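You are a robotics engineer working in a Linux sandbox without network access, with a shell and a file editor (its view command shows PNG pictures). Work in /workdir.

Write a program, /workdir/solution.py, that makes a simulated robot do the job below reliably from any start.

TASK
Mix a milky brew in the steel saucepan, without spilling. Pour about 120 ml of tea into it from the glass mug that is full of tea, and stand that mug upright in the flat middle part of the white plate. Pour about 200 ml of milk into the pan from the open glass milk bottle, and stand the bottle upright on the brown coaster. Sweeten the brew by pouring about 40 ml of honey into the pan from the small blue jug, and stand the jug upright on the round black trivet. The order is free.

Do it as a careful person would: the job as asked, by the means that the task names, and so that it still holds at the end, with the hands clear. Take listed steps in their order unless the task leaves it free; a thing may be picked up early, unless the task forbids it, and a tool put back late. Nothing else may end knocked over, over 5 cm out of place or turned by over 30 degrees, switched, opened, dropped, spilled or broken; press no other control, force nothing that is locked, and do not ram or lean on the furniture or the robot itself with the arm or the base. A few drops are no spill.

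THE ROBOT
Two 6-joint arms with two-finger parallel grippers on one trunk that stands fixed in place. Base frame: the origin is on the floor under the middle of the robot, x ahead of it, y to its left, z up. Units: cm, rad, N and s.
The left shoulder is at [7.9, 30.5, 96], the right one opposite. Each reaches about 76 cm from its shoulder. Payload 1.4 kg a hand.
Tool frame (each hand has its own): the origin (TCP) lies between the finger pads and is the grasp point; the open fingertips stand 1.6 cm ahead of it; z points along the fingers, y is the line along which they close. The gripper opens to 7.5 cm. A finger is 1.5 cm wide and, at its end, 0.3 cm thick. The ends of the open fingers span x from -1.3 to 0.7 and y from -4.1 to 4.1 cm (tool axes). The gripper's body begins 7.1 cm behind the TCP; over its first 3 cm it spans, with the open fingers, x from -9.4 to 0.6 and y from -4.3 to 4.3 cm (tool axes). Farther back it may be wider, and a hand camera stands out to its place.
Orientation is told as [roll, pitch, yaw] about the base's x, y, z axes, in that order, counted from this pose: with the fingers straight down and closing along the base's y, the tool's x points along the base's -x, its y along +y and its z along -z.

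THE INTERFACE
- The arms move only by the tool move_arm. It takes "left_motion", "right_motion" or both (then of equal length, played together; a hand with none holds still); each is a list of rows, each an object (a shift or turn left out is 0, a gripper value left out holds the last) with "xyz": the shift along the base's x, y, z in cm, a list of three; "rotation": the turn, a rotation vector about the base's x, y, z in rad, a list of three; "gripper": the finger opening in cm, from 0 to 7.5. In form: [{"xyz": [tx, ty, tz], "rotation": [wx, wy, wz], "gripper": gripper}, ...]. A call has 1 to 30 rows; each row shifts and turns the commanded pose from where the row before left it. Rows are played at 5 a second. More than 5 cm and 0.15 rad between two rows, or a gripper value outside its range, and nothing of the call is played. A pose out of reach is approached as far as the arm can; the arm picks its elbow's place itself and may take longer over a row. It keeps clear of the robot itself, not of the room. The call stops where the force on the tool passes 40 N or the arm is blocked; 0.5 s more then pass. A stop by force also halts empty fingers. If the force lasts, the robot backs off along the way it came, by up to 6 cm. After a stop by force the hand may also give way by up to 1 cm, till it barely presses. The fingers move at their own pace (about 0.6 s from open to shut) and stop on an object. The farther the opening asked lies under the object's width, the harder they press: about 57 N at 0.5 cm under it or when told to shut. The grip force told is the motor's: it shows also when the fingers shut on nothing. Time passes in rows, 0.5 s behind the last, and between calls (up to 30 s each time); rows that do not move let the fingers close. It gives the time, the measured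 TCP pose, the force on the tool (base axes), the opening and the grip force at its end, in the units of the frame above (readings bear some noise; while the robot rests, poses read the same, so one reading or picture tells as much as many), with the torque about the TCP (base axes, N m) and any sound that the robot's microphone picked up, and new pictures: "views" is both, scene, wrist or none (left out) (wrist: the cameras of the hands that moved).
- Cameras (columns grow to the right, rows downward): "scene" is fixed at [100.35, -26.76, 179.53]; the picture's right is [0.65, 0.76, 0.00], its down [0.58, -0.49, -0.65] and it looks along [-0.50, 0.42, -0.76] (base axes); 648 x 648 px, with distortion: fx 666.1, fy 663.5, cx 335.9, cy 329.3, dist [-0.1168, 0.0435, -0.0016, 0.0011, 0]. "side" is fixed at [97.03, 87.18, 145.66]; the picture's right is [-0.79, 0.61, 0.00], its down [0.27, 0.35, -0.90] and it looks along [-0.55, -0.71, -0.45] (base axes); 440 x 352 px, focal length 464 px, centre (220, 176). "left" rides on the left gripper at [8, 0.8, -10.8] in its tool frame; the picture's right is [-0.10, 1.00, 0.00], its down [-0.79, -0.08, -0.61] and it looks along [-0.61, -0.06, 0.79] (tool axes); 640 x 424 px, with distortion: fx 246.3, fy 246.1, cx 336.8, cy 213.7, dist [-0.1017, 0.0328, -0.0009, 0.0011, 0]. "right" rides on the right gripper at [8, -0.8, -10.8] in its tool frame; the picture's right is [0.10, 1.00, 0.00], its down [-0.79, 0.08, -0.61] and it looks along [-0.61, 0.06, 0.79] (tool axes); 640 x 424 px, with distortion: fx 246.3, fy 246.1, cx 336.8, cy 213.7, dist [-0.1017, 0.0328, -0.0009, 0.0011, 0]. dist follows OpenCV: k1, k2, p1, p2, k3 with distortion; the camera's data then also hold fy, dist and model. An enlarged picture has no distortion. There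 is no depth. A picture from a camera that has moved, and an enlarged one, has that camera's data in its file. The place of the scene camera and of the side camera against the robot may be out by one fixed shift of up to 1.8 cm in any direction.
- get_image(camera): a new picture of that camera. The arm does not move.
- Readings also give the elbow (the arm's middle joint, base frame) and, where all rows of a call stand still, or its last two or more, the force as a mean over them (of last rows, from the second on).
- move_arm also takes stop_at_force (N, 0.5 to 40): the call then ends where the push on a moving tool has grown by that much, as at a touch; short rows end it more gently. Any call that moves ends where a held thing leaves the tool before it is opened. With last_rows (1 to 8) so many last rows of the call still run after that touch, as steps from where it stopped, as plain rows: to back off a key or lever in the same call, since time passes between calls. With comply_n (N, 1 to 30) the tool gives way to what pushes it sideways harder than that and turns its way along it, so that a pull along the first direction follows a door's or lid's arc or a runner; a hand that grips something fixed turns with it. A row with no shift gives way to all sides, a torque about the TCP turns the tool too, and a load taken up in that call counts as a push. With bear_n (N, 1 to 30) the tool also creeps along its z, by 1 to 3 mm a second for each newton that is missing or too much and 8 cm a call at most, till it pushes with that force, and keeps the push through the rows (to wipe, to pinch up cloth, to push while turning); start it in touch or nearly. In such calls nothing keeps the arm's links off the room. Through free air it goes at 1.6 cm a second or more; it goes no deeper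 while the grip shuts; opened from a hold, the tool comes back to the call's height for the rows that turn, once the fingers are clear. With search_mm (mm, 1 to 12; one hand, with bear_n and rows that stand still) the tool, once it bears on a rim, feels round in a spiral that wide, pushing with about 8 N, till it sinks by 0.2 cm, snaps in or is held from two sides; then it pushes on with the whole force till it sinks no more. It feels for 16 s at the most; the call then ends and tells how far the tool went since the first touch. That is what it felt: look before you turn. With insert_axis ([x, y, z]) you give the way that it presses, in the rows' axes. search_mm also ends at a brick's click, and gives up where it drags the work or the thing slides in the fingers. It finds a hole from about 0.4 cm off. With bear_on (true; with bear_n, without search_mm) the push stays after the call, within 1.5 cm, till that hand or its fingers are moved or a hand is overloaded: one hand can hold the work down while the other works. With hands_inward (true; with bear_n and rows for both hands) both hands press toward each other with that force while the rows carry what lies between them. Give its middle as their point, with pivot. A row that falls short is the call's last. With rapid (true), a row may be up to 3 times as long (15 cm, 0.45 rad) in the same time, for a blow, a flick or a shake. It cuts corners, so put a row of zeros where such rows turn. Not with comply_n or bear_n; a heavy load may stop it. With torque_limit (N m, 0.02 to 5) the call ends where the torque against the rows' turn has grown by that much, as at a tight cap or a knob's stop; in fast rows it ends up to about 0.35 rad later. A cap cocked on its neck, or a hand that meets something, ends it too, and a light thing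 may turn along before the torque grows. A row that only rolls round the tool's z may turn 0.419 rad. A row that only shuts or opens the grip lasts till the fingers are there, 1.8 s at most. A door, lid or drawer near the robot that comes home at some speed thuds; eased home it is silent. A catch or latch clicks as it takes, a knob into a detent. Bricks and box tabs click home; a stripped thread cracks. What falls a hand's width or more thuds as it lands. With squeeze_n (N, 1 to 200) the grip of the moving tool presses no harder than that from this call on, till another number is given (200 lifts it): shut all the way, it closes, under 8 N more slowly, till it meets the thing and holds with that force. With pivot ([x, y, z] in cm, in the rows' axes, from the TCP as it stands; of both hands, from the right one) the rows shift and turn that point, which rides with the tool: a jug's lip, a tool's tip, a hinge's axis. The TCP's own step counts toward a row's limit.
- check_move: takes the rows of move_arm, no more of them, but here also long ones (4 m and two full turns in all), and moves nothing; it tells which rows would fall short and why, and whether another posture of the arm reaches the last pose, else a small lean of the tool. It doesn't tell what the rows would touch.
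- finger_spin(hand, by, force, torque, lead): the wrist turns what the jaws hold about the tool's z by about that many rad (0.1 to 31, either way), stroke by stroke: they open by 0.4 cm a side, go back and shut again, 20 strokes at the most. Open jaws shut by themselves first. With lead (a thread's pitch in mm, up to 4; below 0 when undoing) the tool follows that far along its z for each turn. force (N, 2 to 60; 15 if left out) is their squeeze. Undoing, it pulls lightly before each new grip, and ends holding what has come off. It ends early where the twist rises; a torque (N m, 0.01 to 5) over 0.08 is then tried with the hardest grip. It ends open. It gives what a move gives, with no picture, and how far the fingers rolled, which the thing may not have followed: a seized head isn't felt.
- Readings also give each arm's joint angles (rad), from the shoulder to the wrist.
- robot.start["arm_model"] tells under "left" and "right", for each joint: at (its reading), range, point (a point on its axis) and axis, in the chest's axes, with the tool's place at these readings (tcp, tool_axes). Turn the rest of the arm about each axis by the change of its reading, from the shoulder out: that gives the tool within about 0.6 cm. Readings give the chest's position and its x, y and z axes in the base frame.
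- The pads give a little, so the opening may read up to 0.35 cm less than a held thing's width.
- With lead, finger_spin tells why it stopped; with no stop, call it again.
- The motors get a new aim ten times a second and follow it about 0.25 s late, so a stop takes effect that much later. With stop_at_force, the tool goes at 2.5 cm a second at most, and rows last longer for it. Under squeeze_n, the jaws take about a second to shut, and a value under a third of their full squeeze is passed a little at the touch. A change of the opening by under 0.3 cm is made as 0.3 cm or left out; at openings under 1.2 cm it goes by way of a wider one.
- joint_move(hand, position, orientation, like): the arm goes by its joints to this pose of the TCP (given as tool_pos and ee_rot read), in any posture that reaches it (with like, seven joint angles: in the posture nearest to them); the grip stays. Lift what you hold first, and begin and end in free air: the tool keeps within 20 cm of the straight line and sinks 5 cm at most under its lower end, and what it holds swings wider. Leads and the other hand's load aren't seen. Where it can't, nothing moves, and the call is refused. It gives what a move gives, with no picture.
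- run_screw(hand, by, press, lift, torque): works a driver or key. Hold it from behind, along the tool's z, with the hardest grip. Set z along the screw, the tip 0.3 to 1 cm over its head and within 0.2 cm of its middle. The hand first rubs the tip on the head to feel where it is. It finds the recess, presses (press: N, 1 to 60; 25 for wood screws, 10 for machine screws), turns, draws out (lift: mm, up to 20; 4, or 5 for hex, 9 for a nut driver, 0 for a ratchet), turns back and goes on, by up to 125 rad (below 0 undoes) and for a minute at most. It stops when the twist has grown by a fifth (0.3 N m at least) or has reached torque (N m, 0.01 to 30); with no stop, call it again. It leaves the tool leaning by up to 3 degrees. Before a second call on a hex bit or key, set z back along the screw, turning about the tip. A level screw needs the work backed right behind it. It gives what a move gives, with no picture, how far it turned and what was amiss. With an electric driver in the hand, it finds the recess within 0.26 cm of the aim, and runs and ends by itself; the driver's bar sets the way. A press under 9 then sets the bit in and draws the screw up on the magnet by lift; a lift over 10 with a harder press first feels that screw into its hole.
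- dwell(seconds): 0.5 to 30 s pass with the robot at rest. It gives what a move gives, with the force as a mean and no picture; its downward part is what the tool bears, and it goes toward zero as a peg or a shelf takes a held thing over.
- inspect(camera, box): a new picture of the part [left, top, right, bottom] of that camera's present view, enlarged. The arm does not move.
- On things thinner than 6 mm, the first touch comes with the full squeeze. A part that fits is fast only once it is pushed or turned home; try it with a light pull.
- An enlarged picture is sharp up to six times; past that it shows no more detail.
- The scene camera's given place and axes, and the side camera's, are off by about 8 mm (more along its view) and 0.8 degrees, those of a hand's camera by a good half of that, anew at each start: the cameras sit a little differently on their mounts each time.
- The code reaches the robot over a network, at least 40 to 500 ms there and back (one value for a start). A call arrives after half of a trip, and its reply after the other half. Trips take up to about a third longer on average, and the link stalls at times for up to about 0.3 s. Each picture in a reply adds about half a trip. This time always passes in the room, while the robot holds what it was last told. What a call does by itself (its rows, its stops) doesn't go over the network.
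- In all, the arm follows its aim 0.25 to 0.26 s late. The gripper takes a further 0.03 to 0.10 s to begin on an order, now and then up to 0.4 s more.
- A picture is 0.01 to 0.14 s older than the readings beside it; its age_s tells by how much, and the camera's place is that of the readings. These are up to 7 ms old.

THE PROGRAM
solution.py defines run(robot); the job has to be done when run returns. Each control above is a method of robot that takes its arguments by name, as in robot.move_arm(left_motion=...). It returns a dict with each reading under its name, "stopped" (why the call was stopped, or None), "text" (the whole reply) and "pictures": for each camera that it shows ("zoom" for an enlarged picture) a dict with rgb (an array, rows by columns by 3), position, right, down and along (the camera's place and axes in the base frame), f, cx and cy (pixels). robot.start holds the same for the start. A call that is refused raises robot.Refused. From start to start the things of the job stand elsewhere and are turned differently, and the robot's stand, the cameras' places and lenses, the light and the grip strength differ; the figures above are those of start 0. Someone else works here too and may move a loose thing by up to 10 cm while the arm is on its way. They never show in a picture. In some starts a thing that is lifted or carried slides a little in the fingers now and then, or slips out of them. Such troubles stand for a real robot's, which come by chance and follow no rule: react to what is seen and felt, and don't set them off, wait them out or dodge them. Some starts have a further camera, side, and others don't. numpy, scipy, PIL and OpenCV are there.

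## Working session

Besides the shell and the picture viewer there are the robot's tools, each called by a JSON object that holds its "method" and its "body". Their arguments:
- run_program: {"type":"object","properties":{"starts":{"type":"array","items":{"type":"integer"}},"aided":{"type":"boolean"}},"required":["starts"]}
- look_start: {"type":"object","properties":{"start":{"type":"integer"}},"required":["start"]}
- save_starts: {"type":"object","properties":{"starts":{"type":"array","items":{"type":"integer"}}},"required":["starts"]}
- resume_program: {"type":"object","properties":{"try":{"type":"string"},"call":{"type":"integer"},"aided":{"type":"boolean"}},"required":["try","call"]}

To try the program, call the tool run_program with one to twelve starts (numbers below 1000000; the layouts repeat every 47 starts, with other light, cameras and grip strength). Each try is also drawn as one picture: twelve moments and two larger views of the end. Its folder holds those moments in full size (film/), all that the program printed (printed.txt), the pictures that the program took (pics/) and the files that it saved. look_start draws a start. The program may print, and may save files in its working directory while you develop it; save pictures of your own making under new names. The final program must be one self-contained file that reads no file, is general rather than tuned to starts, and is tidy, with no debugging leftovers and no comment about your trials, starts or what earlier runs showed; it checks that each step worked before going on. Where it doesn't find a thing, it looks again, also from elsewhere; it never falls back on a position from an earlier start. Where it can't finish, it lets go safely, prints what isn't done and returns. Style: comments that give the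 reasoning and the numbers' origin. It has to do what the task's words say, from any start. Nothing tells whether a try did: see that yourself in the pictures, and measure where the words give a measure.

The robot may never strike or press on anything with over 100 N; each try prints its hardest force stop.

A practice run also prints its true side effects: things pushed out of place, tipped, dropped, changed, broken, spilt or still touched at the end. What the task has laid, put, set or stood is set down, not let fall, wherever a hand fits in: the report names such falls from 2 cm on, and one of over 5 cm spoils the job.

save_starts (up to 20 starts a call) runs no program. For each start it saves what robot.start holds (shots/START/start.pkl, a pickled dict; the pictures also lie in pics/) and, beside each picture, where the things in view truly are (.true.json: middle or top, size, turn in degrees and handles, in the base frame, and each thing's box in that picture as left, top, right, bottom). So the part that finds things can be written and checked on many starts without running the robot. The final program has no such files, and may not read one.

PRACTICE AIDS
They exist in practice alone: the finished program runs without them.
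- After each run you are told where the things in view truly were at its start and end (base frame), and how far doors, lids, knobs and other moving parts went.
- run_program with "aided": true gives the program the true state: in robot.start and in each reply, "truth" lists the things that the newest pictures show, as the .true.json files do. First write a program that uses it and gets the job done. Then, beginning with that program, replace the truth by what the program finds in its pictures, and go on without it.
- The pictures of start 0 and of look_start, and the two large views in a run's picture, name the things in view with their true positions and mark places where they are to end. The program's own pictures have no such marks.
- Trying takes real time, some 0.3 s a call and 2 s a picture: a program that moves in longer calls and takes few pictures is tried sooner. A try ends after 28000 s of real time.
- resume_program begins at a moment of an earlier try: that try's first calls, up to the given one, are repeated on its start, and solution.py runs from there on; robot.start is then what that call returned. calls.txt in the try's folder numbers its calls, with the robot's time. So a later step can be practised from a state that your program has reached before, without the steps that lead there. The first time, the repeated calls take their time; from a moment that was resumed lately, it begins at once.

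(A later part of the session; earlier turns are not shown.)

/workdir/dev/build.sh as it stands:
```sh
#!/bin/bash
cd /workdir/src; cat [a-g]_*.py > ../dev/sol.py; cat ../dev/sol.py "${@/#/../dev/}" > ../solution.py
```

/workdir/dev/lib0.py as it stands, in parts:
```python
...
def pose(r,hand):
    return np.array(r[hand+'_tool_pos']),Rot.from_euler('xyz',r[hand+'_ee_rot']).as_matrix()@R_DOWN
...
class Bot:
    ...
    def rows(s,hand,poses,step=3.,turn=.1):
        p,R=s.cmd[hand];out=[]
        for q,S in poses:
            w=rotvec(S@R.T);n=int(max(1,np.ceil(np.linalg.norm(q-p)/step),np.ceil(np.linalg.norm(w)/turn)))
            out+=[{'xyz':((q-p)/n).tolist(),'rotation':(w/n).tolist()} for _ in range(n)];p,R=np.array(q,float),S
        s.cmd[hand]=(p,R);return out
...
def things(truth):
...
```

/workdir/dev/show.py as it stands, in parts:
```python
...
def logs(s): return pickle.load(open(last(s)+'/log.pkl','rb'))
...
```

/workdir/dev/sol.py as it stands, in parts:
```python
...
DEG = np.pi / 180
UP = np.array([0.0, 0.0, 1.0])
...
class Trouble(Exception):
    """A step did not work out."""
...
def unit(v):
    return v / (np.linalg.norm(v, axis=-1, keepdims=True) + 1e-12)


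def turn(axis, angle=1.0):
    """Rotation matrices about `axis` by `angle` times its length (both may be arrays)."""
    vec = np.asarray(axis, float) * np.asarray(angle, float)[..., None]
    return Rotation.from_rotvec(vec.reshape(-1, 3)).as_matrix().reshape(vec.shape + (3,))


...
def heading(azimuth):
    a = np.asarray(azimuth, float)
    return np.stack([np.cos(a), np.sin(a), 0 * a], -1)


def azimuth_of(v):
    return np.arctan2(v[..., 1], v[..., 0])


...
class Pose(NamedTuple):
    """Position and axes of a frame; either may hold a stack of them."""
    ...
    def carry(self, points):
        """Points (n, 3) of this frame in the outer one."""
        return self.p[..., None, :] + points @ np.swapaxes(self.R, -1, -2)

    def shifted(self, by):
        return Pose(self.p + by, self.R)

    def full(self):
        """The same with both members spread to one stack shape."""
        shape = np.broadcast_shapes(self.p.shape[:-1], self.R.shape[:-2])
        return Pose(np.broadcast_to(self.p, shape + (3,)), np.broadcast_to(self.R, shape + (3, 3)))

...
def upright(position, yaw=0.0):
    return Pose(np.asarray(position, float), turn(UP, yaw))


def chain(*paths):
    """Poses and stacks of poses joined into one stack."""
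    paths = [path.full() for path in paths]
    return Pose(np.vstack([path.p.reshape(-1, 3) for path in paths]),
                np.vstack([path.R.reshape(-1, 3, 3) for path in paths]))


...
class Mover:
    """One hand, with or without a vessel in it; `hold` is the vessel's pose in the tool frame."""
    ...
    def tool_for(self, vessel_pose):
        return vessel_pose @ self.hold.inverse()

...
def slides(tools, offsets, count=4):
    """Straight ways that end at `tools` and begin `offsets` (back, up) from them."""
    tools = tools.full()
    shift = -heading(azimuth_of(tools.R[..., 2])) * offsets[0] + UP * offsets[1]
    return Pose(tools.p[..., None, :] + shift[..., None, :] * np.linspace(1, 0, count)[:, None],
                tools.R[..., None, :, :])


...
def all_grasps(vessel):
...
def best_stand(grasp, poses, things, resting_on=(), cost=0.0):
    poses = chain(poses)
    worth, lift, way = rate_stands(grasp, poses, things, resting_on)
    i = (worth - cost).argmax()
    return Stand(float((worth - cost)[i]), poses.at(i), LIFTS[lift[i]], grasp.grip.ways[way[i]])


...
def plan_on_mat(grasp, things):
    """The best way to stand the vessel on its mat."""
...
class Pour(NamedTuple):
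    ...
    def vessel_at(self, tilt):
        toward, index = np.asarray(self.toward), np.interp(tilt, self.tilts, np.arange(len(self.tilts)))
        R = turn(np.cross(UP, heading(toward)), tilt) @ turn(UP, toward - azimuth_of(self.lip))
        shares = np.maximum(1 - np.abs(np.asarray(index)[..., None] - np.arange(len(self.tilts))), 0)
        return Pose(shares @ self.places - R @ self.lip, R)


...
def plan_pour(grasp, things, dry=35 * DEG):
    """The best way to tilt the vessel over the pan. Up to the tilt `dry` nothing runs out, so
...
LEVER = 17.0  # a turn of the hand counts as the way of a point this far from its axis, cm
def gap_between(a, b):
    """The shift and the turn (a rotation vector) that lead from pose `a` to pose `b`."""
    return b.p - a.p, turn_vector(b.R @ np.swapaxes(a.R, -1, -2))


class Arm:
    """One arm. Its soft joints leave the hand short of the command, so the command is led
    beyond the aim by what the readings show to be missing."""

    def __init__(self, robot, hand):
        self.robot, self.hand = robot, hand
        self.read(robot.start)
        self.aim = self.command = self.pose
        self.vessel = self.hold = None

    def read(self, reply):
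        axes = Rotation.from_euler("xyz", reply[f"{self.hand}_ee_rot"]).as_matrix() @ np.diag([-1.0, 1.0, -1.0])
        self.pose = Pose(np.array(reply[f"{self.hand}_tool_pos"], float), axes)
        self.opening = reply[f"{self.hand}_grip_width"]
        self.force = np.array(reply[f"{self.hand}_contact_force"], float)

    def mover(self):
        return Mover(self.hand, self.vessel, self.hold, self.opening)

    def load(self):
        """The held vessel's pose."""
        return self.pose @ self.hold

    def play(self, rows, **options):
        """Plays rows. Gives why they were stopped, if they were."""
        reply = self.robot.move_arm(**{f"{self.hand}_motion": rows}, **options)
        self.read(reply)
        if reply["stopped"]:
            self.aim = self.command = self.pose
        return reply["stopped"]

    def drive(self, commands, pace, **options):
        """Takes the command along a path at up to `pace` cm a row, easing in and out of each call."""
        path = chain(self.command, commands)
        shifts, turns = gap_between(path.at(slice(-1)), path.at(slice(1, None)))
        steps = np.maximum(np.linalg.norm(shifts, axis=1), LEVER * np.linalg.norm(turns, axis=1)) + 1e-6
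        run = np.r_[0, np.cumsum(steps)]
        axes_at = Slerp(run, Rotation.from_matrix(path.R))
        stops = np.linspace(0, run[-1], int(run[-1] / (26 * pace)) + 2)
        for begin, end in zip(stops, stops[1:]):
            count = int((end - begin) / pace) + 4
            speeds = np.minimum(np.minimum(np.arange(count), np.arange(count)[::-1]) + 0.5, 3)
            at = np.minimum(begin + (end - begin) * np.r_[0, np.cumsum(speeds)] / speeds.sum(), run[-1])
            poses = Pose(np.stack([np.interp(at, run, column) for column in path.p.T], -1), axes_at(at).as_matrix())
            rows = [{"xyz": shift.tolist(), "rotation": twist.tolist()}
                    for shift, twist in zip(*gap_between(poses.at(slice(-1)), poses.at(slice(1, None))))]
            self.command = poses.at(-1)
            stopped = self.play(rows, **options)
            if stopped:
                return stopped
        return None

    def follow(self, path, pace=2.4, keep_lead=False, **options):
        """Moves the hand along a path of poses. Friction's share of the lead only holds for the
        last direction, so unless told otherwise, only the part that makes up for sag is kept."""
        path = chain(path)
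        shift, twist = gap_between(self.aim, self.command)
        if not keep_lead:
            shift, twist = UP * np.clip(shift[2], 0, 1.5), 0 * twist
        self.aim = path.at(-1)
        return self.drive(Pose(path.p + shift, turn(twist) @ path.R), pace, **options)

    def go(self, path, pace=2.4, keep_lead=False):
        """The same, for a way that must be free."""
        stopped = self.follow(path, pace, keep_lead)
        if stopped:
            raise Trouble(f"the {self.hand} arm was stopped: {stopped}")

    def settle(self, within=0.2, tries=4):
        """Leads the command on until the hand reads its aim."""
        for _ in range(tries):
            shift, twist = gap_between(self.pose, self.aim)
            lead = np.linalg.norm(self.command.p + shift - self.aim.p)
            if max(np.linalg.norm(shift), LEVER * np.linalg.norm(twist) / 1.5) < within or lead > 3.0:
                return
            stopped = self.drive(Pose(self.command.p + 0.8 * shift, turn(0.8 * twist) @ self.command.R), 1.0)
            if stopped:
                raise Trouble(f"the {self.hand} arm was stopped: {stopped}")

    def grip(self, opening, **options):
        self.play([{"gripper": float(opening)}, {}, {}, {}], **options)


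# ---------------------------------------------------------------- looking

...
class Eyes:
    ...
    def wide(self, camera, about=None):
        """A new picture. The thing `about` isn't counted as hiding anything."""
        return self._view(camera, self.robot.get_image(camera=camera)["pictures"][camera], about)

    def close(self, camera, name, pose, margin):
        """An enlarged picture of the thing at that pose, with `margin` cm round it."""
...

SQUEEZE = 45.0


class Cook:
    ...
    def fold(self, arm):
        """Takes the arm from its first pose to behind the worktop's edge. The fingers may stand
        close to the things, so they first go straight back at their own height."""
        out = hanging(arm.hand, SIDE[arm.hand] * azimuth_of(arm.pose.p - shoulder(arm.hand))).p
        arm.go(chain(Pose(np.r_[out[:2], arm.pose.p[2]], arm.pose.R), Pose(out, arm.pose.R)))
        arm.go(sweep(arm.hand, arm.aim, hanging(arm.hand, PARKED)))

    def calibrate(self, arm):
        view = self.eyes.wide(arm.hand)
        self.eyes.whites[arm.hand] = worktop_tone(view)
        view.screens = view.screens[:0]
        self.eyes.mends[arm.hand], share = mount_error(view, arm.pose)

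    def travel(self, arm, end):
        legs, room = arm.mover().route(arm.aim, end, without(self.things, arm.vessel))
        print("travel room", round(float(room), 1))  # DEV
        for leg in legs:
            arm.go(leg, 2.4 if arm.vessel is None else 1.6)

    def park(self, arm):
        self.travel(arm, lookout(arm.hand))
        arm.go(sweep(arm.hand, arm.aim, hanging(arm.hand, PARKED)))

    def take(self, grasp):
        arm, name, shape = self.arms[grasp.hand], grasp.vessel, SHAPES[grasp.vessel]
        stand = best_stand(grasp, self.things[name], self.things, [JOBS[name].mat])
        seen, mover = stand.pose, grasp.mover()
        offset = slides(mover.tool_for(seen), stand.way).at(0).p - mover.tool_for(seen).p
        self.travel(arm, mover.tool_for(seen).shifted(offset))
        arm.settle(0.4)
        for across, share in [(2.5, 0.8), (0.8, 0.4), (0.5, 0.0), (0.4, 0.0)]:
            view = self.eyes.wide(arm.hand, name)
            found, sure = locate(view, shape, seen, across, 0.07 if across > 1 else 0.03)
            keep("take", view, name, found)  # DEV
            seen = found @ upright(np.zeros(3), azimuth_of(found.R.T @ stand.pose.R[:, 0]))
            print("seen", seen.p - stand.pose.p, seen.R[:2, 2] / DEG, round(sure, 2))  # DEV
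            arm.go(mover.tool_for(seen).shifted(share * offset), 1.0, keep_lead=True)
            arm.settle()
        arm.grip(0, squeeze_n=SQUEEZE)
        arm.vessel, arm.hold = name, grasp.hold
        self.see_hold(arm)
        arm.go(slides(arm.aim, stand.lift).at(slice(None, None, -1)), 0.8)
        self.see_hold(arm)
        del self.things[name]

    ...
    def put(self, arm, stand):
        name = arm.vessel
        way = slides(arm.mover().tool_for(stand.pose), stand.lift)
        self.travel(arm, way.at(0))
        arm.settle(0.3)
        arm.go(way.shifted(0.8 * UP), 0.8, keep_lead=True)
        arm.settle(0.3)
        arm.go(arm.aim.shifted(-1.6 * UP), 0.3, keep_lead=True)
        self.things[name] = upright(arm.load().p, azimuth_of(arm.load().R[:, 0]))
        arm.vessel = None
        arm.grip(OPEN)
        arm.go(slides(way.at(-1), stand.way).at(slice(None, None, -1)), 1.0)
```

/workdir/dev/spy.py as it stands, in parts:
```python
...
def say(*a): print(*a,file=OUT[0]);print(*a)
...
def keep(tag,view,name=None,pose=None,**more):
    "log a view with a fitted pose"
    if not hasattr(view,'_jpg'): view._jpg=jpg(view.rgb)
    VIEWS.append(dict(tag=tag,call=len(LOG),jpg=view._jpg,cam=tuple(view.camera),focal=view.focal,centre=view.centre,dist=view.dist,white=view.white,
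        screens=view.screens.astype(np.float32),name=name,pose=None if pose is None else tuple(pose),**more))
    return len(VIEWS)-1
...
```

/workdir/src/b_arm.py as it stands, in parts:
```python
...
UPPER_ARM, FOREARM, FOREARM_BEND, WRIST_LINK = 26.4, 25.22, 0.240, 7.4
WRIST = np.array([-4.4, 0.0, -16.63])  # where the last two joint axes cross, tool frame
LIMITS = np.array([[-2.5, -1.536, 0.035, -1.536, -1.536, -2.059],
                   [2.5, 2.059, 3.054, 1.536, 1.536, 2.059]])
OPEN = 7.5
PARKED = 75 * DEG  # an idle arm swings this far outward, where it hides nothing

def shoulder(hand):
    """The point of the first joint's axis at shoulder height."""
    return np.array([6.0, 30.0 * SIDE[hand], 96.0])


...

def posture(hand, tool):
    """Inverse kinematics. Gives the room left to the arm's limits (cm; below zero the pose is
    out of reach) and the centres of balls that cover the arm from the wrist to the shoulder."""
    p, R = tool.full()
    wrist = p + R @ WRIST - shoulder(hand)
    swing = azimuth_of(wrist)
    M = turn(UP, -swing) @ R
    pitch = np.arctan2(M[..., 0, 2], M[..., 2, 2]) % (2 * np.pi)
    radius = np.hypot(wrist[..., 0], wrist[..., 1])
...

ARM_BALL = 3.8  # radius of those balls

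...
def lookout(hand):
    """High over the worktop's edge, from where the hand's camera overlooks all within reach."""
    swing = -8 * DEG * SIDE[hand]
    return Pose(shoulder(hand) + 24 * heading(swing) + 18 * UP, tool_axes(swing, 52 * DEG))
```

View /workdir/viz/m.png

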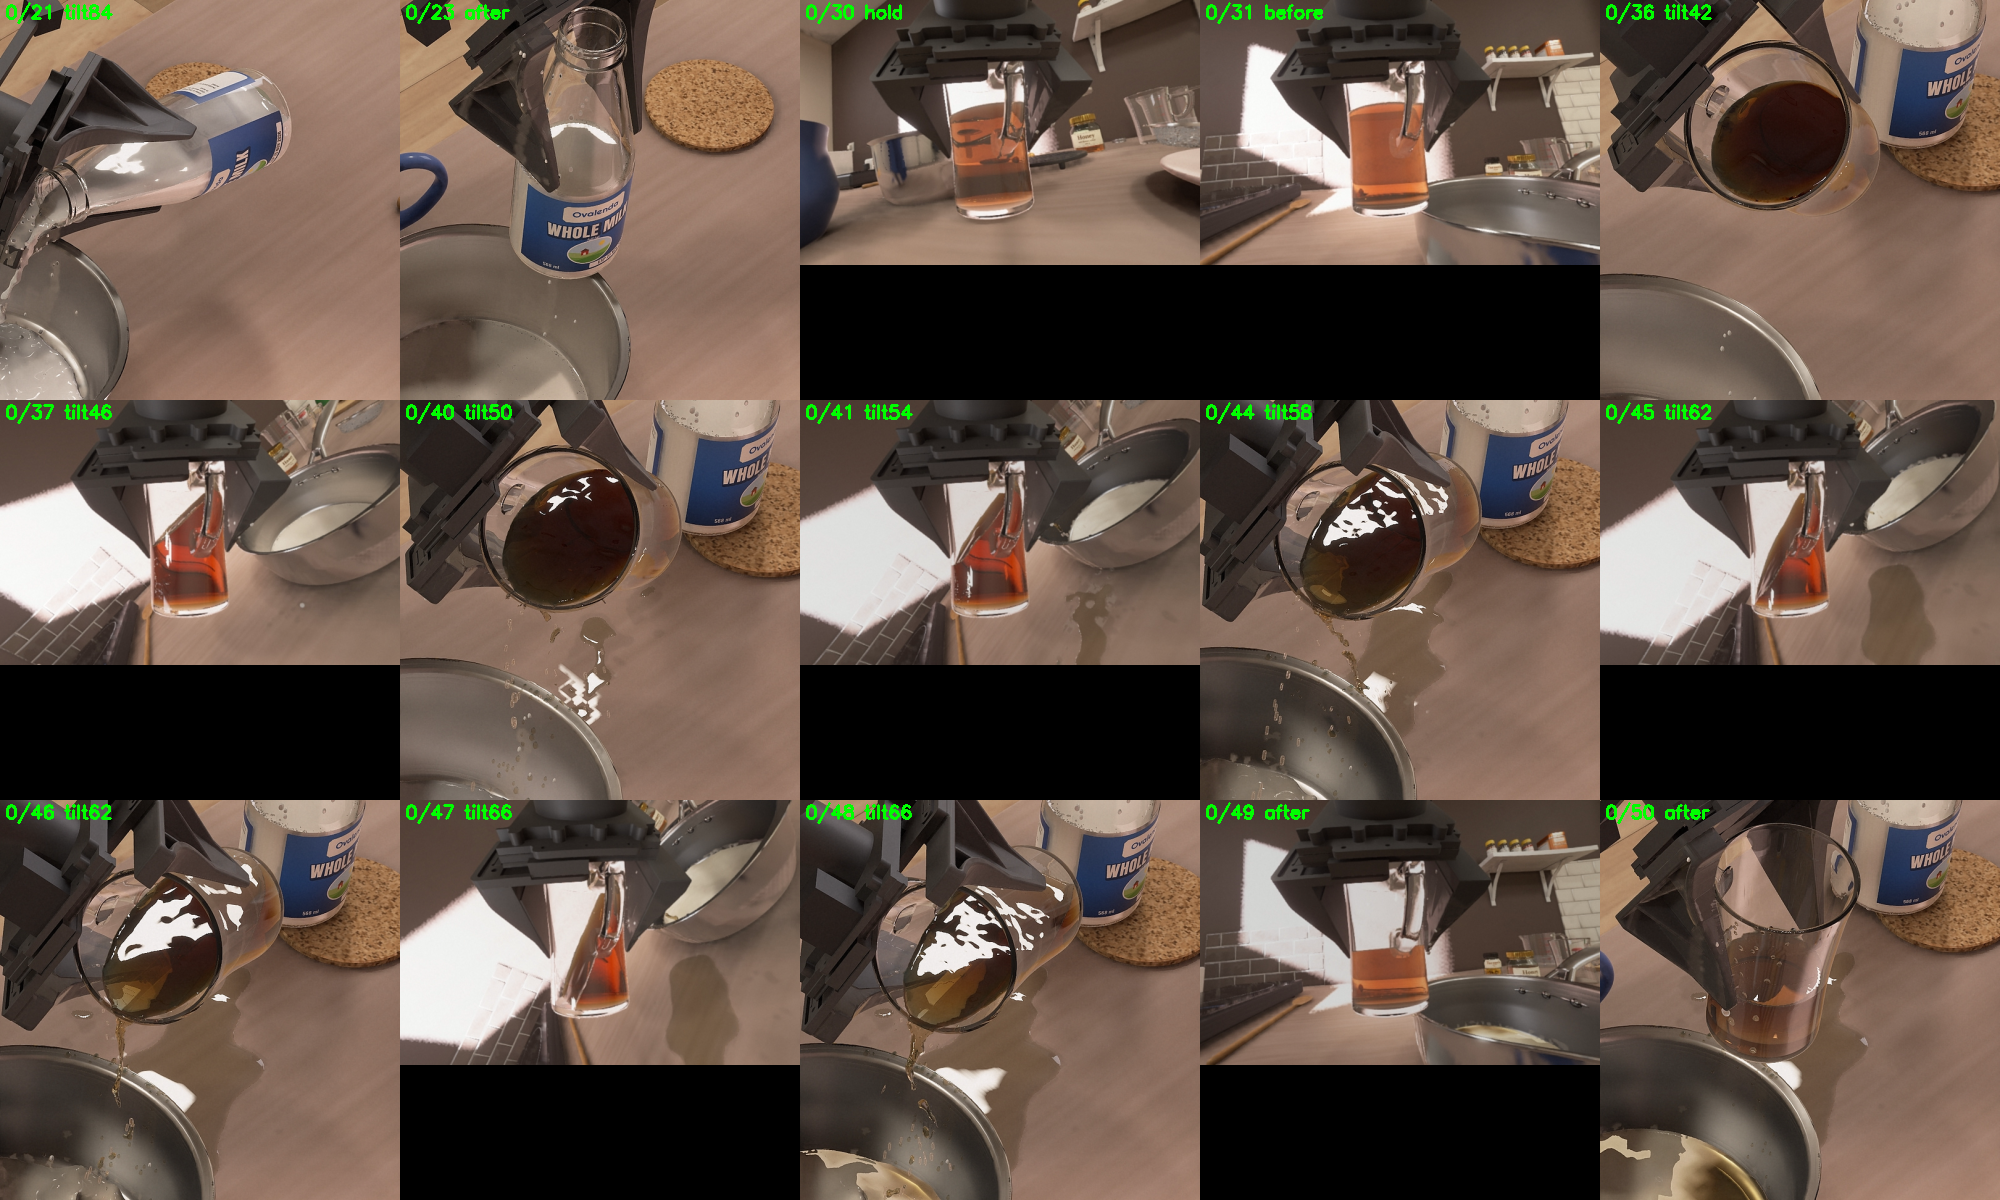

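```bash
cd /workdir/dev; export OMP_NUM_THREADS=1 OPENBLAS_NUM_THREADS=1; python3 - <<'E'
import re
p='/workdir/src/b_arm.py';s=open(p).read()
a=s.index('def posture(hand, tool):');b=s.index('ARM_BALL = 3.8')
s=s[:a]+'''def joint_angles(hand, tool):
    """Inverse kinematics; out of reach, the arm is stretched toward the pose."""
    p, R = tool.full()
    wrist = p + R @ WRIST - shoulder(hand)
    swing = azimuth_of(wrist)
    M = turn(UP, -swing) @ R
    pitch = np.arctan2(M[..., 0, 2], M[..., 2, 2]) % (2 * np.pi)
    x = np.hypot(wrist[..., 0], wrist[..., 1]) - 2 - WRIST_LINK * np.sin(pitch)
    z = wrist[..., 2] - WRIST_LINK * np.cos(pitch)
    bend = np.arccos(np.clip((x * x + z * z - UPPER_ARM ** 2 - FOREARM ** 2) / (2 * UPPER_ARM * FOREARM), -1, 1))
    lift = np.arctan2(x, z) - np.arctan2(FOREARM * np.sin(bend), UPPER_ARM + FOREARM * np.cos(bend))
    elbow = bend + FOREARM_BEND
    return np.stack([swing, lift, elbow, pitch - lift - elbow, np.arcsin(np.clip(-M[..., 1, 2], -1, 1)),
                     np.arctan2(M[..., 1, 0], M[..., 1, 1])], -1)


def joint_places(hand, angles):
    """The elbow, the first joint of the wrist, and the point where its last two axes cross."""
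    slants = np.cumsum(angles[..., 1:4], -1) - [0, FOREARM_BEND, 0]
    outward = heading(angles[..., :1])
    links = outward * np.sin(slants)[..., None] + UP * np.cos(slants)[..., None]
    return shoulder(hand) + 2 * outward + np.cumsum(links * [[UPPER_ARM], [FOREARM], [WRIST_LINK]], -2)


def tool_pose(hand, angles):
    """Forward kinematics."""
    R = turn(UP, angles[..., 0]) @ turn([0, 1, 0], angles[..., 1:4].sum(-1))
    R = R @ turn([1, 0, 0], angles[..., 4]) @ turn(UP, angles[..., 5])
    return Pose(joint_places(hand, angles)[..., 2, :] - R @ WRIST, R)


def sag(hand, angles, centre):
    """By how much each joint gives under 1 N that hangs at `centre` (tool frame)."""
    nudged = angles[..., None, :] + 1e-4 * np.eye(7, 6)
    heights = tool_pose(hand, nudged).carry(centre[None])[..., 0, 2]
    return (heights[..., 6:] - heights[..., :6]) / 1e-4 / STIFFNESS


def posture(hand, tool):
    """The room left to the arm's limits (cm; below zero the pose is out of reach), and the
    centres of balls that cover the arm from the wrist to the shoulder."""
    angles = joint_angles(hand, tool)
    elbow, wrist, cross = np.moveaxis(joint_places(hand, angles), -2, 0)
    missed = np.linalg.norm(tool.p + tool.R @ WRIST - cross, axis=-1)
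    stretch = np.linalg.norm(wrist - shoulder(hand) - 2 * heading(angles[..., 0]), axis=-1) + missed
    # A joint's room counts as the way that a point 15 cm from its axis could still go. With the
    # wrist under 9 cm from the first axis, that joint would have to whip round.
    room = np.minimum.reduce([15 * np.minimum(angles - LIMITS[0], LIMITS[1] - angles).min(-1),
                              1.5 * (UPPER_ARM + FOREARM - stretch),
                              np.linalg.norm((cross - shoulder(hand))[..., :2], axis=-1) - 9])
    yaw_motor = cross + 6 * np.cross(unit(cross - wrist), heading(angles[..., 0] + np.pi / 2))
    balls = [yaw_motor] + [wrist + (elbow - wrist) * t for t in np.linspace(0, 1, 6)]
    balls += [elbow + (shoulder(hand) - elbow) * t for t in (0.25, 0.5, 0.75)]
    return room, np.stack(balls, -2)


'''+s[b:]
s=s.replace('OPEN = 7.5\n','STIFFNESS = np.array([8000, 8000, 8000, 1000, 1000, 1000])  # N cm per rad, measured under load\nOPEN = 7.5\n')
open(p,'w').write(s)

p='/workdir/src/f_robot.py';s=open(p).read()
a=s.index('class Arm:');b=s.index('# ---------------------------------------------------------------- looking')
s=s[:a]+'''class Arm:
    """One arm. Its joints are soft: a full bottle pulls the hand down by 6 cm. So each joint is
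    commanded beyond its aim, by what the load will bend it and by a trim for its friction."""

    def __init__(self, robot, hand):
        self.robot, self.hand = robot, hand
        self.read(robot.start)
        self.aim = self.command = self.pose
        self.vessel = self.hold = None
        self.weight, self.centre = 0.0, np.zeros(3)  # the load that the command allows for (N, tool frame)
        self.trim = np.zeros(6)

    def read(self, reply):
        axes = Rotation.from_euler("xyz", reply[f"{self.hand}_ee_rot"]).as_matrix() @ np.diag([-1.0, 1.0, -1.0])
        self.pose = Pose(np.array(reply[f"{self.hand}_tool_pos"], float), axes)
        self.opening = reply[f"{self.hand}_grip_width"]
        self.force = np.array(reply[f"{self.hand}_contact_force"], float)
        self.time = reply["time_s"]

    def mover(self):
        return Mover(self.hand, self.vessel, self.hold, self.opening)

    def load(self):
        """The held vessel's pose."""
        return self.pose @ self.hold

    def angles(self, tool):
        return joint_angles(self.hand, tool)

    def commands_for(self, path, weights):
        angles = self.angles(path)
        lead = self.trim - np.asarray(weights)[..., None] * sag(self.hand, angles, self.centre)
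        return tool_pose(self.hand, angles + lead)

    def play(self, rows, **options):
        """Plays rows. Gives why they were stopped, if they were."""
        reply = self.robot.move_arm(**{f"{self.hand}_motion": rows}, **options)
        self.read(reply)
        if reply["stopped"]:
            self.aim = self.command = self.pose
        return reply["stopped"]

    def step_through(self, commands):
        """Plays one row for each of the commands."""
        poses = chain(self.command, commands)
        self.command = poses.at(-1)
        stopped = self.play([{"xyz": shift.tolist(), "rotation": twist.tolist()}
                             for shift, twist in zip(*gap_between(poses.at(slice(-1)), poses.at(slice(1, None))))])
        if stopped:
            raise Trouble(f"the {self.hand} arm was stopped: {stopped}")

    def drive(self, commands, pace):
        """Takes the command along a path at up to `pace` cm a row, easing in and out of each call."""
        path = chain(self.command, commands)
        shifts, turns = gap_between(path.at(slice(-1)), path.at(slice(1, None)))
        steps = np.maximum(np.linalg.norm(shifts, axis=1), LEVER * np.linalg.norm(turns, axis=1)) + 1e-6
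        run = np.r_[0, np.cumsum(steps)]
        axes_at = Slerp(run, Rotation.from_matrix(path.R))
        stops = np.linspace(0, run[-1], int(run[-1] / (26 * pace)) + 2)
        for begin, end in zip(stops, stops[1:]):
            count = int((end - begin) / pace) + 4
            speeds = np.minimum(np.minimum(np.arange(count), np.arange(count)[::-1]) + 0.5, 3)
            at = np.minimum(begin + (end - begin) * np.cumsum(speeds) / speeds.sum(), run[-1])
            self.step_through(Pose(np.stack([np.interp(at, run, column) for column in path.p.T], -1),
                                   axes_at(at).as_matrix()))

    def go(self, path, pace=2.4, keep_trim=False):
        """Moves the hand along a path of poses. The trim only holds for the last direction."""
        path = chain(path)
        self.aim, self.trim = path.at(-1), self.trim * keep_trim
        self.drive(self.commands_for(path, self.weight), pace)

    def settle(self, within=0.2, tries=4):
        """Trims the command until the hand reads its aim. Friction takes under 2 degrees."""
        for _ in range(tries):
            shift, twist = gap_between(self.pose, self.aim)
            if max(np.linalg.norm(shift), LEVER * np.linalg.norm(twist) / 1.5) < within:
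                return
            missing = self.angles(self.aim) - self.angles(self.pose)
            self.trim = np.clip(self.trim + 0.9 * missing, -2 * DEG, 2 * DEG)
            self.go(self.aim, 1.0, keep_trim=True)

    def borne(self):
        """The weight that bends the joints as they read now, give or take 0.7 N of friction."""
        angles = self.angles(self.pose)
        give = sag(self.hand, angles, self.centre)
        return float(give @ (angles - self.angles(self.command)) / (give @ give))

    def grip(self, opening, **options):
        self.play([{"gripper": float(opening)}, {}, {}, {}], **options)


'''+s[b:]
open(p,'w').write(s)

p='/workdir/src/g_cook.py';s=open(p).read()
s=s.replace('keep_lead','keep_trim')
s=s.replace('''        arm.go(slides(arm.aim, stand.lift).at(slice(None, None, -1)), 0.8)
''','''        arm.weight, arm.centre = WEIGHTS[name], arm.hold.carry(0.38 * shape.height * UP[None])[0]
        arm.go(arm.aim, 0.8)
        print("borne", arm.borne())  # DEV
        arm.go(slides(arm.aim, stand.lift).at(slice(None, None, -1)), 0.8)
        print("borne", arm.borne())  # DEV
''')
a=s.index('        arm.go(way.shifted(0.8 * UP)');b=s.index('        arm.grip(OPEN)')
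s=s[:a]+'''        arm.go(way.at(-1).shifted(2.0 * UP), 0.8)
        arm.settle(0.3)
        for _ in range(4):
            arm.go(arm.aim.shifted(-1.6 * UP), 0.3, keep_trim=True)
            print("down", arm.aim.p, arm.pose.p, arm.borne())  # DEV
            if arm.pose.p[2] > arm.aim.p[2] + 1.2:
                break
        arm.weight = 0.0
        arm.go(arm.pose, 0.5)
        self.things[name] = upright(arm.load().p, azimuth_of(arm.load().R[:, 0]))
        arm.vessel = None
'''+s[b:]
s=s.replace('slides(way.at(-1), stand.way)','slides(arm.aim, stand.way)')
s=s.replace('SQUEEZE = 45.0\n','SQUEEZE = 45.0\nWEIGHTS = {"bottle": 5.5, "mug": 4.2, "jug": 4.2}\n')
open(p,'w').write(s)
E
cp sol.py sol_old.py; ./build.sh; python3 - <<'E'
import sol,sol_old,numpy as np
from sol import *
q=np.random.uniform(LIMITS[0]*.5,LIMITS[1]*.6,(200,6));q[:,2]+=.4;q[:,1]=abs(q[:,1])
T=tool_pose('left',q);ok=np.abs(joint_angles('left',T)-q).max(1)<1e-6;print(ok.mean())
T=Pose(T.p+np.random.normal(0,3,(200,3)),T.R)
a,b=posture('left',T),sol_old.posture('left',sol_old.Pose(*T));k=b[0]>0;print(np.abs(a[0]-b[0]).max(),np.abs(a[1]-b[1])[k].max())
E
cat > common3.py <<'E'
def prep(robot):
    C=Cook(robot);C.things.update(robot.truth)
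    for a in C.arms.values(): C.fold(a)
    robot.get_image(camera='scene');C.things.update(robot.truth);return C
def direct(C,v,pours=True,hand=None):
    G=[g for g in all_grasps(v) if hand in(None,g.hand)];t=np.array([best_stand(g,C.things[v],C.things).worth for g in G]);o=np.argsort(-t)[:10]
    return max([G[i] for i in o],key=lambda g:min(best_stand(g,C.things[v],C.things).worth,plan_pour(g,C.things).worth if pours else 9,plan_on_mat(g,C.things).worth))
def shots(C,a,tag,cams):
    for c in cams:
        if c in C.eyes.first:
            if c==a.hand: keep(tag,C.eyes.wide(c,a.vessel),a.vessel,a.load())
            else: keep(tag,C.eyes.close(c,a.vessel,a.load().shifted(-3*UP),7),a.vessel,a.load())
E
cat > p4.py <<'E'
def weigh(a,amp,n):
    q=a.angles(a.command);d=np.array([0,1,1,1,0,0])*amp*DEG;out=[]
    for k in range(n):
        for sgn in(1,-1):
            a.step_through(tool_pose(a.hand,q+sgn*d*np.array([.4,.8,1,.8,.6,.4,.2,.1,0,0])[:,None]))
            m=a.angles(a.pose);out.append(((m-q)/sag(a.hand,m,a.centre))[1:4])
    return np.array(out)
def dither(a,amp):
    q=a.angles(a.command);d=np.array([0,1,1,1,0,0])*amp*DEG;t=np.arange(1,31)
    a.step_through(tool_pose(a.hand,q+d*(np.sin(t*np.pi/2)*(1-t/29).clip(0))[:,None]))
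    m=a.angles(a.pose);return ((m-q)/sag(a.hand,m,a.centre))[1:4]
def main(robot):
    C=prep(robot);v='bottle'
    g=direct(C,v);a=C.arms[g.hand]
    C.travel(a,lookout(a.hand));a.settle();C.calibrate(a)
    C.take(g);g=g._replace(hold=a.hold);P=plan_pour(g,C.things);m=a.mover()
    home=m.tool_for(P.vessel_at(0)).shifted(3*UP);C.travel(a,home)
    for k in range(4):
        a.go(home);w=weigh(a,1.5,3);say(k,'up',w[::2].ravel(),'down',w[1::2].ravel(),'mean',w.mean(0).round(3).tolist(),'dither',dither(a,1.5),dither(a,1.5))
        a.go(m.tool_for(P.vessel_at(np.linspace(0,40+5*k,6)*DEG)).shifted(3*UP),1.5);a.go(m.tool_for(P.vessel_at(np.linspace(40+5*k,0,6)*DEG)).shifted(3*UP),1.5)
    C.put(a,plan_on_mat(g._replace(hold=a.hold),C.things))
    C.travel(a,home)
    for k in range(2):
        a.go(home);w=weigh(a,1.5,3);say(k,'up',w[::2].ravel(),'down',w[1::2].ravel(),'mean',w.mean(0).round(3).tolist(),'dither',dither(a,1.5),dither(a,1.5))
        C.travel(a,lookout(a.hand));C.travel(a,home)
    C.park(a)
E
./build.sh spy.py common3.py p4.py
```

```text
0.995
5.3290705182007514e-14 8.242295734817162e-13
```

{"method": "run_program", "body": {"starts": [0,7], "aided": true}}

```text
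start 0: the program ran to its end; ended at 356 s after 119 calls; force stops 0; side effects: none; picture: runs/012_start0/film.png
truly, at the start (base frame, cm): glass mug middle [51.1, 5.9, 96.1], turned -135.0 degrees; steel saucepan middle [57.0, 16.0, 96.2], turned -90.0 degrees; white plate top [44.9, -16.2, 90.8], turned -97.0 degrees; glass milk bottle middle [61.6, 47.4, 99.4], turned 92.0 degrees; coaster top [46.0, 52.7, 90.6], turned -179.0 degrees; milk jug middle [40.3, 22.8, 95.0], turned 63.0 degrees; trivet top [70.0, 2.0, 91.8], turned -90.0 degrees; teaspoon middle [45.0, -40.0, 90.7], turned 0.0 degrees; white plate middle [44.9, -16.2, 91.0], turned -97.0 degrees; coaster middle [46.0, 52.7, 90.3], turned -179.0 degrees; tea cupboard drawer middle [59.2, -37.5, 77.9], slid to 0.0 (shut 0.0, open 47.5); top drawer unit drawer middle [59.1, 25.0, 77.9], slid to 0.0 (shut 0.0, open 47.5); tea strainer middle [66.5, -25.0, 92.4], turned 82.0 degrees; second drawer unit drawer middle [59.1, 25.0, 63.5], slid to 0.0 (shut 0.0, open 47.5); ginger slice middle [69.8, -49.2, 91.7], turned -90.0 degrees; ginger slice middle [68.2, -53.7, 91.7], turned -43.0 degrees
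truly, at the end (base frame, cm): glass mug middle [51.1, 5.9, 96.1], turned -135.0 degrees; steel saucepan middle [57.0, 16.0, 96.2], turned -90.0 degrees; white plate top [44.9, -16.2, 90.8], turned -97.0 degrees; glass milk bottle middle [46.1, 52.2, 100.0], turned 101.0 degrees; coaster top [46.7, 53.1, 90.6], turned -180.0 degrees; milk jug middle [40.3, 22.8, 95.0], turned 63.0 degrees; trivet top [70.0, 2.0, 91.8], turned -90.0 degrees; coaster middle [46.7, 53.1, 90.3], turned -180.0 degrees; teaspoon middle [45.0, -40.0, 90.7], turned 0.0 degrees
truly, parts that move: tea cupboard drawer slides from 0 (shut) to 475 (open) mm: 0 at the start, 0 to 0 on the way, 0 at the end; top drawer unit drawer slides from 0 (shut) to 475 (open) mm: 0 at the start, 0 to 0 on the way, 0 at the end; second drawer unit drawer slides from 0 (shut) to 475 (open) mm: 0 at the start, 0 to 0 on the way, 0 at the end; cooktop plus key slides from 0 (shut) to 2 (open) mm: -0 at the start, -0 to -0 on the way, -0 at the end; cooktop minus key slides from 0 (shut) to 2 (open) mm: -0 at the start, -0 to -0 on the way, -0 at the end; cooktop power key slides from 0 (shut) to 2 (open) mm: -0 at the start, -0 to -0 on the way, -0 at the end
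solution.py:1324: RuntimeWarning: divide by zero encountered in divide
  m=a.angles(a.pose);out.append(((m-q)/sag(a.hand,m,a.centre))[1:4])
solution.py:1329: RuntimeWarning: divide by zero encountered in divide
  m=a.angles(a.pose);return ((m-q)/sag(a.hand,m,a.centre))[1:4]
0 up [10.24  8.05  7.78  9.21  8.11  7.61  9.66  7.71  7.95] down [6.7  6.81 7.   7.1  5.34 6.95 6.98 4.68 7.28] mean [8.315, 6.785, 7.43] dither [8.18 5.41 7.75] [7.98 6.5  7.39]
1 up [9.84 8.29 7.73 9.59 6.97 8.13 9.63 6.78 7.86] down [6.49 4.33 6.96 7.53 3.95 7.55 7.75 2.48 7.37] mean [8.473, 5.469, 7.6] dither [8.88 6.09 7.76] [8.91 5.96 7.67]
2 up [9.83 7.01 7.62 9.48 7.7  7.84 9.97 7.33 7.78] down [7.69 5.07 7.66 7.15 3.24 7.47 7.88 3.48 7.57] mean [8.665, 5.638, 7.658] dither [8.02 6.36 7.43] [8.79 5.25 7.61]
3 up [ 8.98  7.77  7.81 10.05  5.28  8.04  9.67  6.21  8.08] down [7.52 3.89 7.35 7.58 4.41 7.3  7.55 4.22 7.3 ] mean [8.558, 5.295, 7.645] dither [9.02 4.65 7.83] [8.94 4.84 7.81]
0 up [ 2.19  0.07  0.51  2.81 -1.57  0.52  3.32 -2.5   0.72] down [-0.51 -2.73 -0.08  0.31 -3.44 -0.03 -0.4  -1.46 -0.35] mean [1.287, -1.938, 0.217] dither [ 1.17 -1.28 -0.09] [ 0.79 -1.39  0.29]
1 up [ 3.54 -0.69  0.51  3.09 -0.84  0.59  3.11 -1.77  0.84] down [-0.61 -1.33 -0.32  0.04 -3.67 -0.03 -0.33 -2.45 -0.11] mean [1.474, -1.794, 0.247] dither [ 1.77 -1.19 -0.05] [ 1.97 -1.63  0.2 ]

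start 7: the program ran to its end; ended at 63 s after 31 calls; force stops 0; side effects: milk is still touched; picture: runs/012_start7/film.png
truly, at the start (base frame, cm): glass mug middle [51.1, -4.1, 96.1], turned -135.0 degrees; steel saucepan middle [57.0, 6.0, 96.2], turned -90.0 degrees; white plate top [46.7, -27.4, 90.8], turned 69.0 degrees; glass milk bottle middle [50.8, 46.6, 99.4], turned 129.0 degrees; coaster top [50.2, 33.4, 90.6], turned -13.0 degrees; milk jug middle [41.6, 12.8, 95.0], turned 80.0 degrees; trivet top [70.0, -8.0, 91.8], turned -90.0 degrees; white plate middle [46.7, -27.4, 91.0], turned 69.0 degrees; coaster middle [50.2, 33.4, 90.3], turned -13.0 degrees; teaspoon middle [45.0, -50.0, 90.7], turned 0.0 degrees; top drawer unit drawer middle [59.1, 15.0, 77.9], slid to 0.0 (shut 0.0, open 47.5); tea cupboard drawer middle [59.2, -47.5, 77.9], slid to 0.0 (shut 0.0, open 47.5); tea strainer middle [66.5, -35.0, 92.4], turned 82.0 degrees; second drawer unit drawer middle [59.1, 15.0, 63.5], slid to 0.0 (shut 0.0, open 47.5)
truly, at the end (base frame, cm): glass mug middle [51.1, -4.1, 96.1], turned -135.0 degrees; steel saucepan middle [57.0, 6.0, 96.2], turned -90.0 degrees; white plate top [46.7, -27.4, 90.8], turned 69.0 degrees; glass milk bottle middle [54.9, 18.6, 107.2], turned 99.0 degrees; coaster top [50.2, 33.4, 90.6], turned -13.0 degrees; milk jug middle [41.6, 12.8, 95.0], turned 80.0 degrees; trivet top [70.0, -8.0, 91.8], turned -90.0 degrees; coaster middle [50.2, 33.4, 90.3], turned -13.0 degrees; trivet middle [70.0, -8.0, 90.9], turned -90.0 degrees; dried flower middle [87.7, 22.3, 90.6], turned -90.0 degrees; teaspoon middle [45.0, -50.0, 90.7], turned 0.0 degrees; wooden spoon middle [78.0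, 46.5, 90.8], turned 2.0 degrees; cooktop plus key middle [67.8, 57.6, 95.8], slid to -0.0 (shut 0.0, open 0.2); dried flower middle [94.6, 22.8, 90.6], turned -90.0 degrees; white plate middle [46.7, -27.4, 91.0], turned 69.0 degrees; honey dipper middle [92.7, 0.2, 90.8], turned -132.0 degrees
truly, parts that move: top drawer unit drawer slides from 0 (shut) to 475 (open) mm: 0 at the start, 0 to 0 on the way, 0 at the end; tea cupboard drawer slides from 0 (shut) to 475 (open) mm: 0 at the start, 0 to 0 on the way, 0 at the end; second drawer unit drawer slides from 0 (shut) to 475 (open) mm: 0 at the start, 0 to 0 on the way, 0 at the end; cooktop plus key slides from 0 (shut) to 2 (open) mm: -0 at the start, -0 to -0 on the way, -0 at the end; cooktop minus key slides from 0 (shut) to 2 (open) mm: -0 at the start, -0 to -0 on the way, -0 at the end; cooktop power key slides from 0 (shut) to 2 (open) mm: -0 at the start, -0 to -0 on the way, -0 at the end
Traceback (most recent call last):
  File "solution.py", line 1337, in main
    a.go(home);w=weigh(a,1.5,3);say(k,'up',w[::2].ravel(),'down',w[1::2].ravel(),'mean',w.mean(0).round(3).tolist(),'dither',dither(a,1.5),dither(a,1.5))
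                 ~~~~~^^^^^^^^^
  File "solution.py", line 1323, in weigh
    a.step_through(tool_pose(a.hand,q+sgn*d*np.array([.4,.8,1,.8,.6,.4,.2,.1,0,0])[:,None]))
    ~~~~~~~~~~~~~~^^^^^^^^^^^^^^^^^^^^^^^^^^^^^^^^^^^^^^^^^^^^^^^^^^^^^^^^^^^^^^^^^^^^^^^^^^
  File "solution.py", line 1083, in step_through
    raise Trouble(f"the {self.hand} arm was stopped: {stopped}")
<run_path>.Trouble: the left arm was stopped: stopped in row 10 (left hand): the arm was blocked; the commanded pose is now the measured one
```

```bash
cd /workdir/dev; sed -n '20,200p' ../runs/012_start7/out.txt | cut -c1-200 | head -34; grep -n -A22 "^travel room" ../runs/012_start0/out.txt | grep -E "borne|down|hold" ; grep -B8 -A8 "^down" ../runs/012_start0/out.txt | cut -c1-150; python3 t10.py 7 left "i>18"; python3 -c "
from show import *
L,V=logs(7);print(L[-1][2]['text'])"
```

```text
seen [ 0.48 -0.14 -0.99] [-0.62  0.08] 0.54
   #21 t=41.6 left n=4 [ 51.31  46.46 100.13] F [-3.1 -1.6 -0.8] w 7.49 0.0 
   #22 t=43.1 left n=4 [51.33 46.46 99.94] F [-1.7 -0.9  0.5] w 7.49 0.1 
   #23 t=44.6 left n=4 [51.27 46.55 99.89] F [-1.   0.1  0.8] w 7.49 0.1 
   #24 t=46.5 left n=4 [51.27 46.57 99.88] F [-1.3 -0.6  0.3] w 6.61 40.5 
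hold [[-0.41 -0.06 -0.24]
 [-0.24  1.85 -0.02]] 0.59
   #26 t=49.7 left n=11 [ 51.29  46.55 100.1 ] F [ 1.  -0.4 -4. ] w 6.61 40.3 
borne 5.31183703734061
   #27 t=52.1 left n=9 [ 50.52  46.29 101.1 ] F [  0.1  -1.  -10.3] w 6.61 40.7 
borne 7.022744183127273
hold [[ 0.09 -0.    0.28]
 [-0.32  0.85 -0.  ]] 0.66
travel room 2.9
   #29 t=58.4 left n=24 [ 56.88  18.45 115.36] F [ -5.6   1.2 -10.8] w 6.61 41.3 
   #30 t=59.9 left n=4 [ 56.88  18.45 115.38] F [ -5.1   1.8 -10. ] w 6.61 41.1 
   #31 t=63.1 left n=10 [ 55.57  18.71 107.98] F [-0.1 -0.4 -5.5] w 6.61 40.7 stopped in row 10 (left hand): the arm was blocked; the commanded pose is now the measured one stops so far: 1 stopped in 
Traceback (most recent call last):
  File "solution.py", line 1304, in run
    try: (globals().get('main') or _run)(Spy(robot))
         ~~~~~~~~~~~~~~~~~~~~~~~~~~~~~~~^^^^^^^^^^^^
  File "solution.py", line 1337, in main
    a.go(home);w=weigh(a,1.5,3);say(k,'up',w[::2].ravel(),'down',w[1::2].ravel(),'mean',w.mean(0).round(3).tolist(),'dither',dither(a,1.5),dither(a,1.5))
                 ~~~~~^^^^^^^^^
  File "solution.py", line 1323, in weigh
    a.step_through(tool_pose(a.hand,q+sgn*d*np.array([.4,.8,1,.8,.6,.4,.2,.1,0,0])[:,None]))
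    ~~~~~~~~~~~~~~^^^^^^^^^^^^^^^^^^^^^^^^^^^^^^^^^^^^^^^^^^^^^^^^^^^^^^^^^^^^^^^^^^^^^^^^^^
  File "solution.py", line 1083, in step_through
    raise Trouble(f"the {self.hand} arm was stopped: {stopped}")
<run_path>.Trouble: the left arm was stopped: stopped in row 10 (left hand): the arm was blocked; the commanded pose is now the measured one
29-hold [[-0.07  0.24 -0.16]
50-0 up [10.24  8.05  7.78  9.21  8.11  7.61  9.66  7.71  7.95] down [6.7  6.81 7.   7.1  5.34 6.95 6.98 4.68 7.28] mean [8.315, 6.785, 7.43] dither [8.18 5.41 7.75] [7.98 6.5  7.39]
101-down [ 46.    52.41 101.52] [ 45.86  52.44 101.61] 7.448457338798475
103-down [46.   52.41 99.92] [ 46.35  52.76 101.54] 5.69534700969144
118-0 up [ 2.19  0.07  0.51  2.81 -1.57  0.52  3.32 -2.5   0.72] down [-0.51 -2.73 -0.08  0.31 -3.44 -0.03 -0.4  -1.46 -0.35] mean [1.287, -1.938, 0.217] dither [ 1.17 -1.28 -0.09] [ 0.79 -1.39  0.29]
132-1 up [ 3.54 -0.69  0.51  3.09 -0.84  0.59  3.11 -1.77  0.84] down [-0.61 -1.33 -0.32  0.04 -3.67 -0.03 -0.33 -2.45 -0.11] mean [1.474, -1.794, 0.247] dither [ 1.77 -1.19 -0.05] [ 1.97 -1.63  0.2 ]
   #83 t=239.5 left n=4 [ 45.71  52.31 104.56] F [ 1.1  1.9 -9.4] w 6.22 43.7 
   #84 t=241.1 left n=4 [ 45.74  52.37 104.78] F [ 1.7  1.3 -8.1] w 6.22 44.1 
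   #85 t=243.8 left n=9 [ 45.54  51.98 102.43] F [-1.1  0.1 -4.5] w 6.22 43.8 
   #86 t=245.4 left n=4 [ 45.84  52.09 102.8 ] F [-3.6 -2.3 -6.6] w 6.22 44.6 
   #87 t=247.0 left n=4 [ 45.84  52.26 102.7 ] F [-1.  -0.3 -4.8] w 6.22 44.4 
   #88 t=248.6 left n=4 [ 45.83  52.28 102.69] F [-0.3 -1.5 -5.2] w 6.22 44.1 
   #89 t=250.3 left n=4 [ 45.81  52.31 102.69] F [ 0.3 -0.1 -5. ] w 6.22 44.0 
   #90 t=252.9 left n=9 [ 45.86  52.44 101.61] F [ 1.5 -1.2 -3.4] w 6.22 44.3 
down [ 46.    52.41 101.52] [ 45.86  52.44 101.61] 7.448457338798475
   #91 t=255.6 left n=9 [ 46.35  52.76 101.54] F [-0.8 -1.5 -0.2] w 6.22 43.4 
down [46.   52.41 99.92] [ 46.35  52.76 101.54] 5.69534700969144
   #92 t=258.9 left n=13 [ 46.43  52.54 101.39] F [ 0.8  0.7 -1.1] w 6.22 42.8 
   #93 t=261.1 left n=4 [ 46.42  52.57 101.39] F [ 0.3  0.3 -1. ] w 7.5 0.0 
   #94 t=264.6 left n=13 [ 38.92  48.21 104.88] F [3.1 2.2 1.1] w 7.5 0.1 
travel room 3.0
   #95 t=268.6 left n=16 [ 56.74  27.92 116.96] F [-6.6  1.  -4.9] w 7.5 0.0 
   #96 t=270.2 left n=4 [ 56.75  27.91 117.01] F [-4.2  0.9 -3.7] w 7.5 0.1 
   #97 t=273.0 left n=10 [ 56.98  27.76 116.01] F [ 2.3  0.1 -0.4] w 7.5 0.1 
   #98 t=275.9 left n=10 [ 56.87  27.71 117.76] F [0.  0.1 1.2] w 7.5 0.0 
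19 dp [-0.27  0.04 -0.16] dq [ 0.02 -0.5   0.1   1.2  -0.37  0.12] dir 0++-+0 F [-3.8, -0.6, 0.6] [0.02, 0.07, -0.03]
21 dp [-0.23 -0.04  0.02] dq [ 0.01 -0.45  0.73 -0.53 -0.15 -0.02] dir 00-+0- F [-3.1, -1.6, -0.8] [0.06, -0.03, 0.04]
22 dp [-0.08 -0.05  0.11] dq [-0.   -0.27  0.45 -0.62  0.02 -0.17] dir 00-+-+ F [-1.7, -0.9, 0.5] [-0.01, 0.02, -0.01]
23 dp [0.   0.02 0.18] dq [ 0.08 -0.12  0.15 -0.48  0.14 -0.12] dir 0-++-+ F [-1.0, 0.1, 0.8] [0.0, -0.03, 0.03]
24 dp [0.   0.04 0.17] dq [ 0.06 -0.1   0.15 -0.51 -0.04 -0.29] dir 000000 F [-1.3, -0.6, 0.3] [-0.05, -0.08, 0.0]
26 dp [-1.04 -0.36 -5.45] dq [-0.01  1.81  1.44  6.93 -0.14 -0.03] dir 0---0- F [1.0, -0.4, -4.0] [0.0, 0.11, -0.04]
27 dp [-1.6  -0.54 -8.57] dq [ 0.03  2.93  3.58  8.17 -0.15 -0.12] dir 0--+00 F [0.1, -1.0, -10.3] [0.06, -0.08, -0.03]
29 dp [-0.45  0.22 -8.12] dq [ 0.12  1.65  3.76  8.53  0.03 -0.01] dir -+-+-- F [-5.6, 1.2, -10.8] [0.03, -0.07, -0.01]
30 dp [-0.45  0.22 -8.1 ] dq [ 0.12  1.65  3.71  8.58  0.03 -0.01] dir 000000 F [-5.1, 1.8, -10.0] [0.01, -0.07, 0.01]
31 dp [ -1.76   0.48 -15.5 ] dq [ 0.15  4.74  5.46 17.51  0.35  0.04] dir 000000 F [-0.1, -0.4, -5.5] [0.06, 0.06, 0.09]
time_s: 63.1
left_tool_pos: [55.57, 18.71, 107.98]
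left_ee_rot: [0.03, -1.12, -0.204]
left_contact_force: [-0.1, -0.4, -5.5]
left_torque: [0.06, 0.06, 0.09]
left_grip_width: 6.61
left_grasp_force: 40.7
left_joint angles: [0.244, 0.15, 0.0, 1.648, 0.225, 1.637, 0.017]
left_elbow: [11.79, 28.59, 122.1]
right_tool_pos: [11.22, -49.2, 99.97]
right_ee_rot: [-0.004, 0.003, -1.309]
right_contact_force: [0.0, -0.9, 0.3]
right_torque: [0.04, 0.02, 0.0]
right_grip_width: 7.49
right_grasp_force: 0.1
right_joint angles: [-1.304, -0.105, 0.0, 1.848, 1.403, 1.574, 0.005]
right_elbow: [5.81, -29.2, 122.33]
left joints allow a turn about the tool's z of: [2.094, -1.92]
chest position: [0.02, -0.01, 96.02]
chest axes: [[1.0, 0.0, -0.0002], [0.0, 1.0, 0.0001], [0.0002, -0.0001, 1.0]]
stops so far: 1
stopped in row 10 (left hand): the arm was blocked; the commanded pose is now the measured one
```

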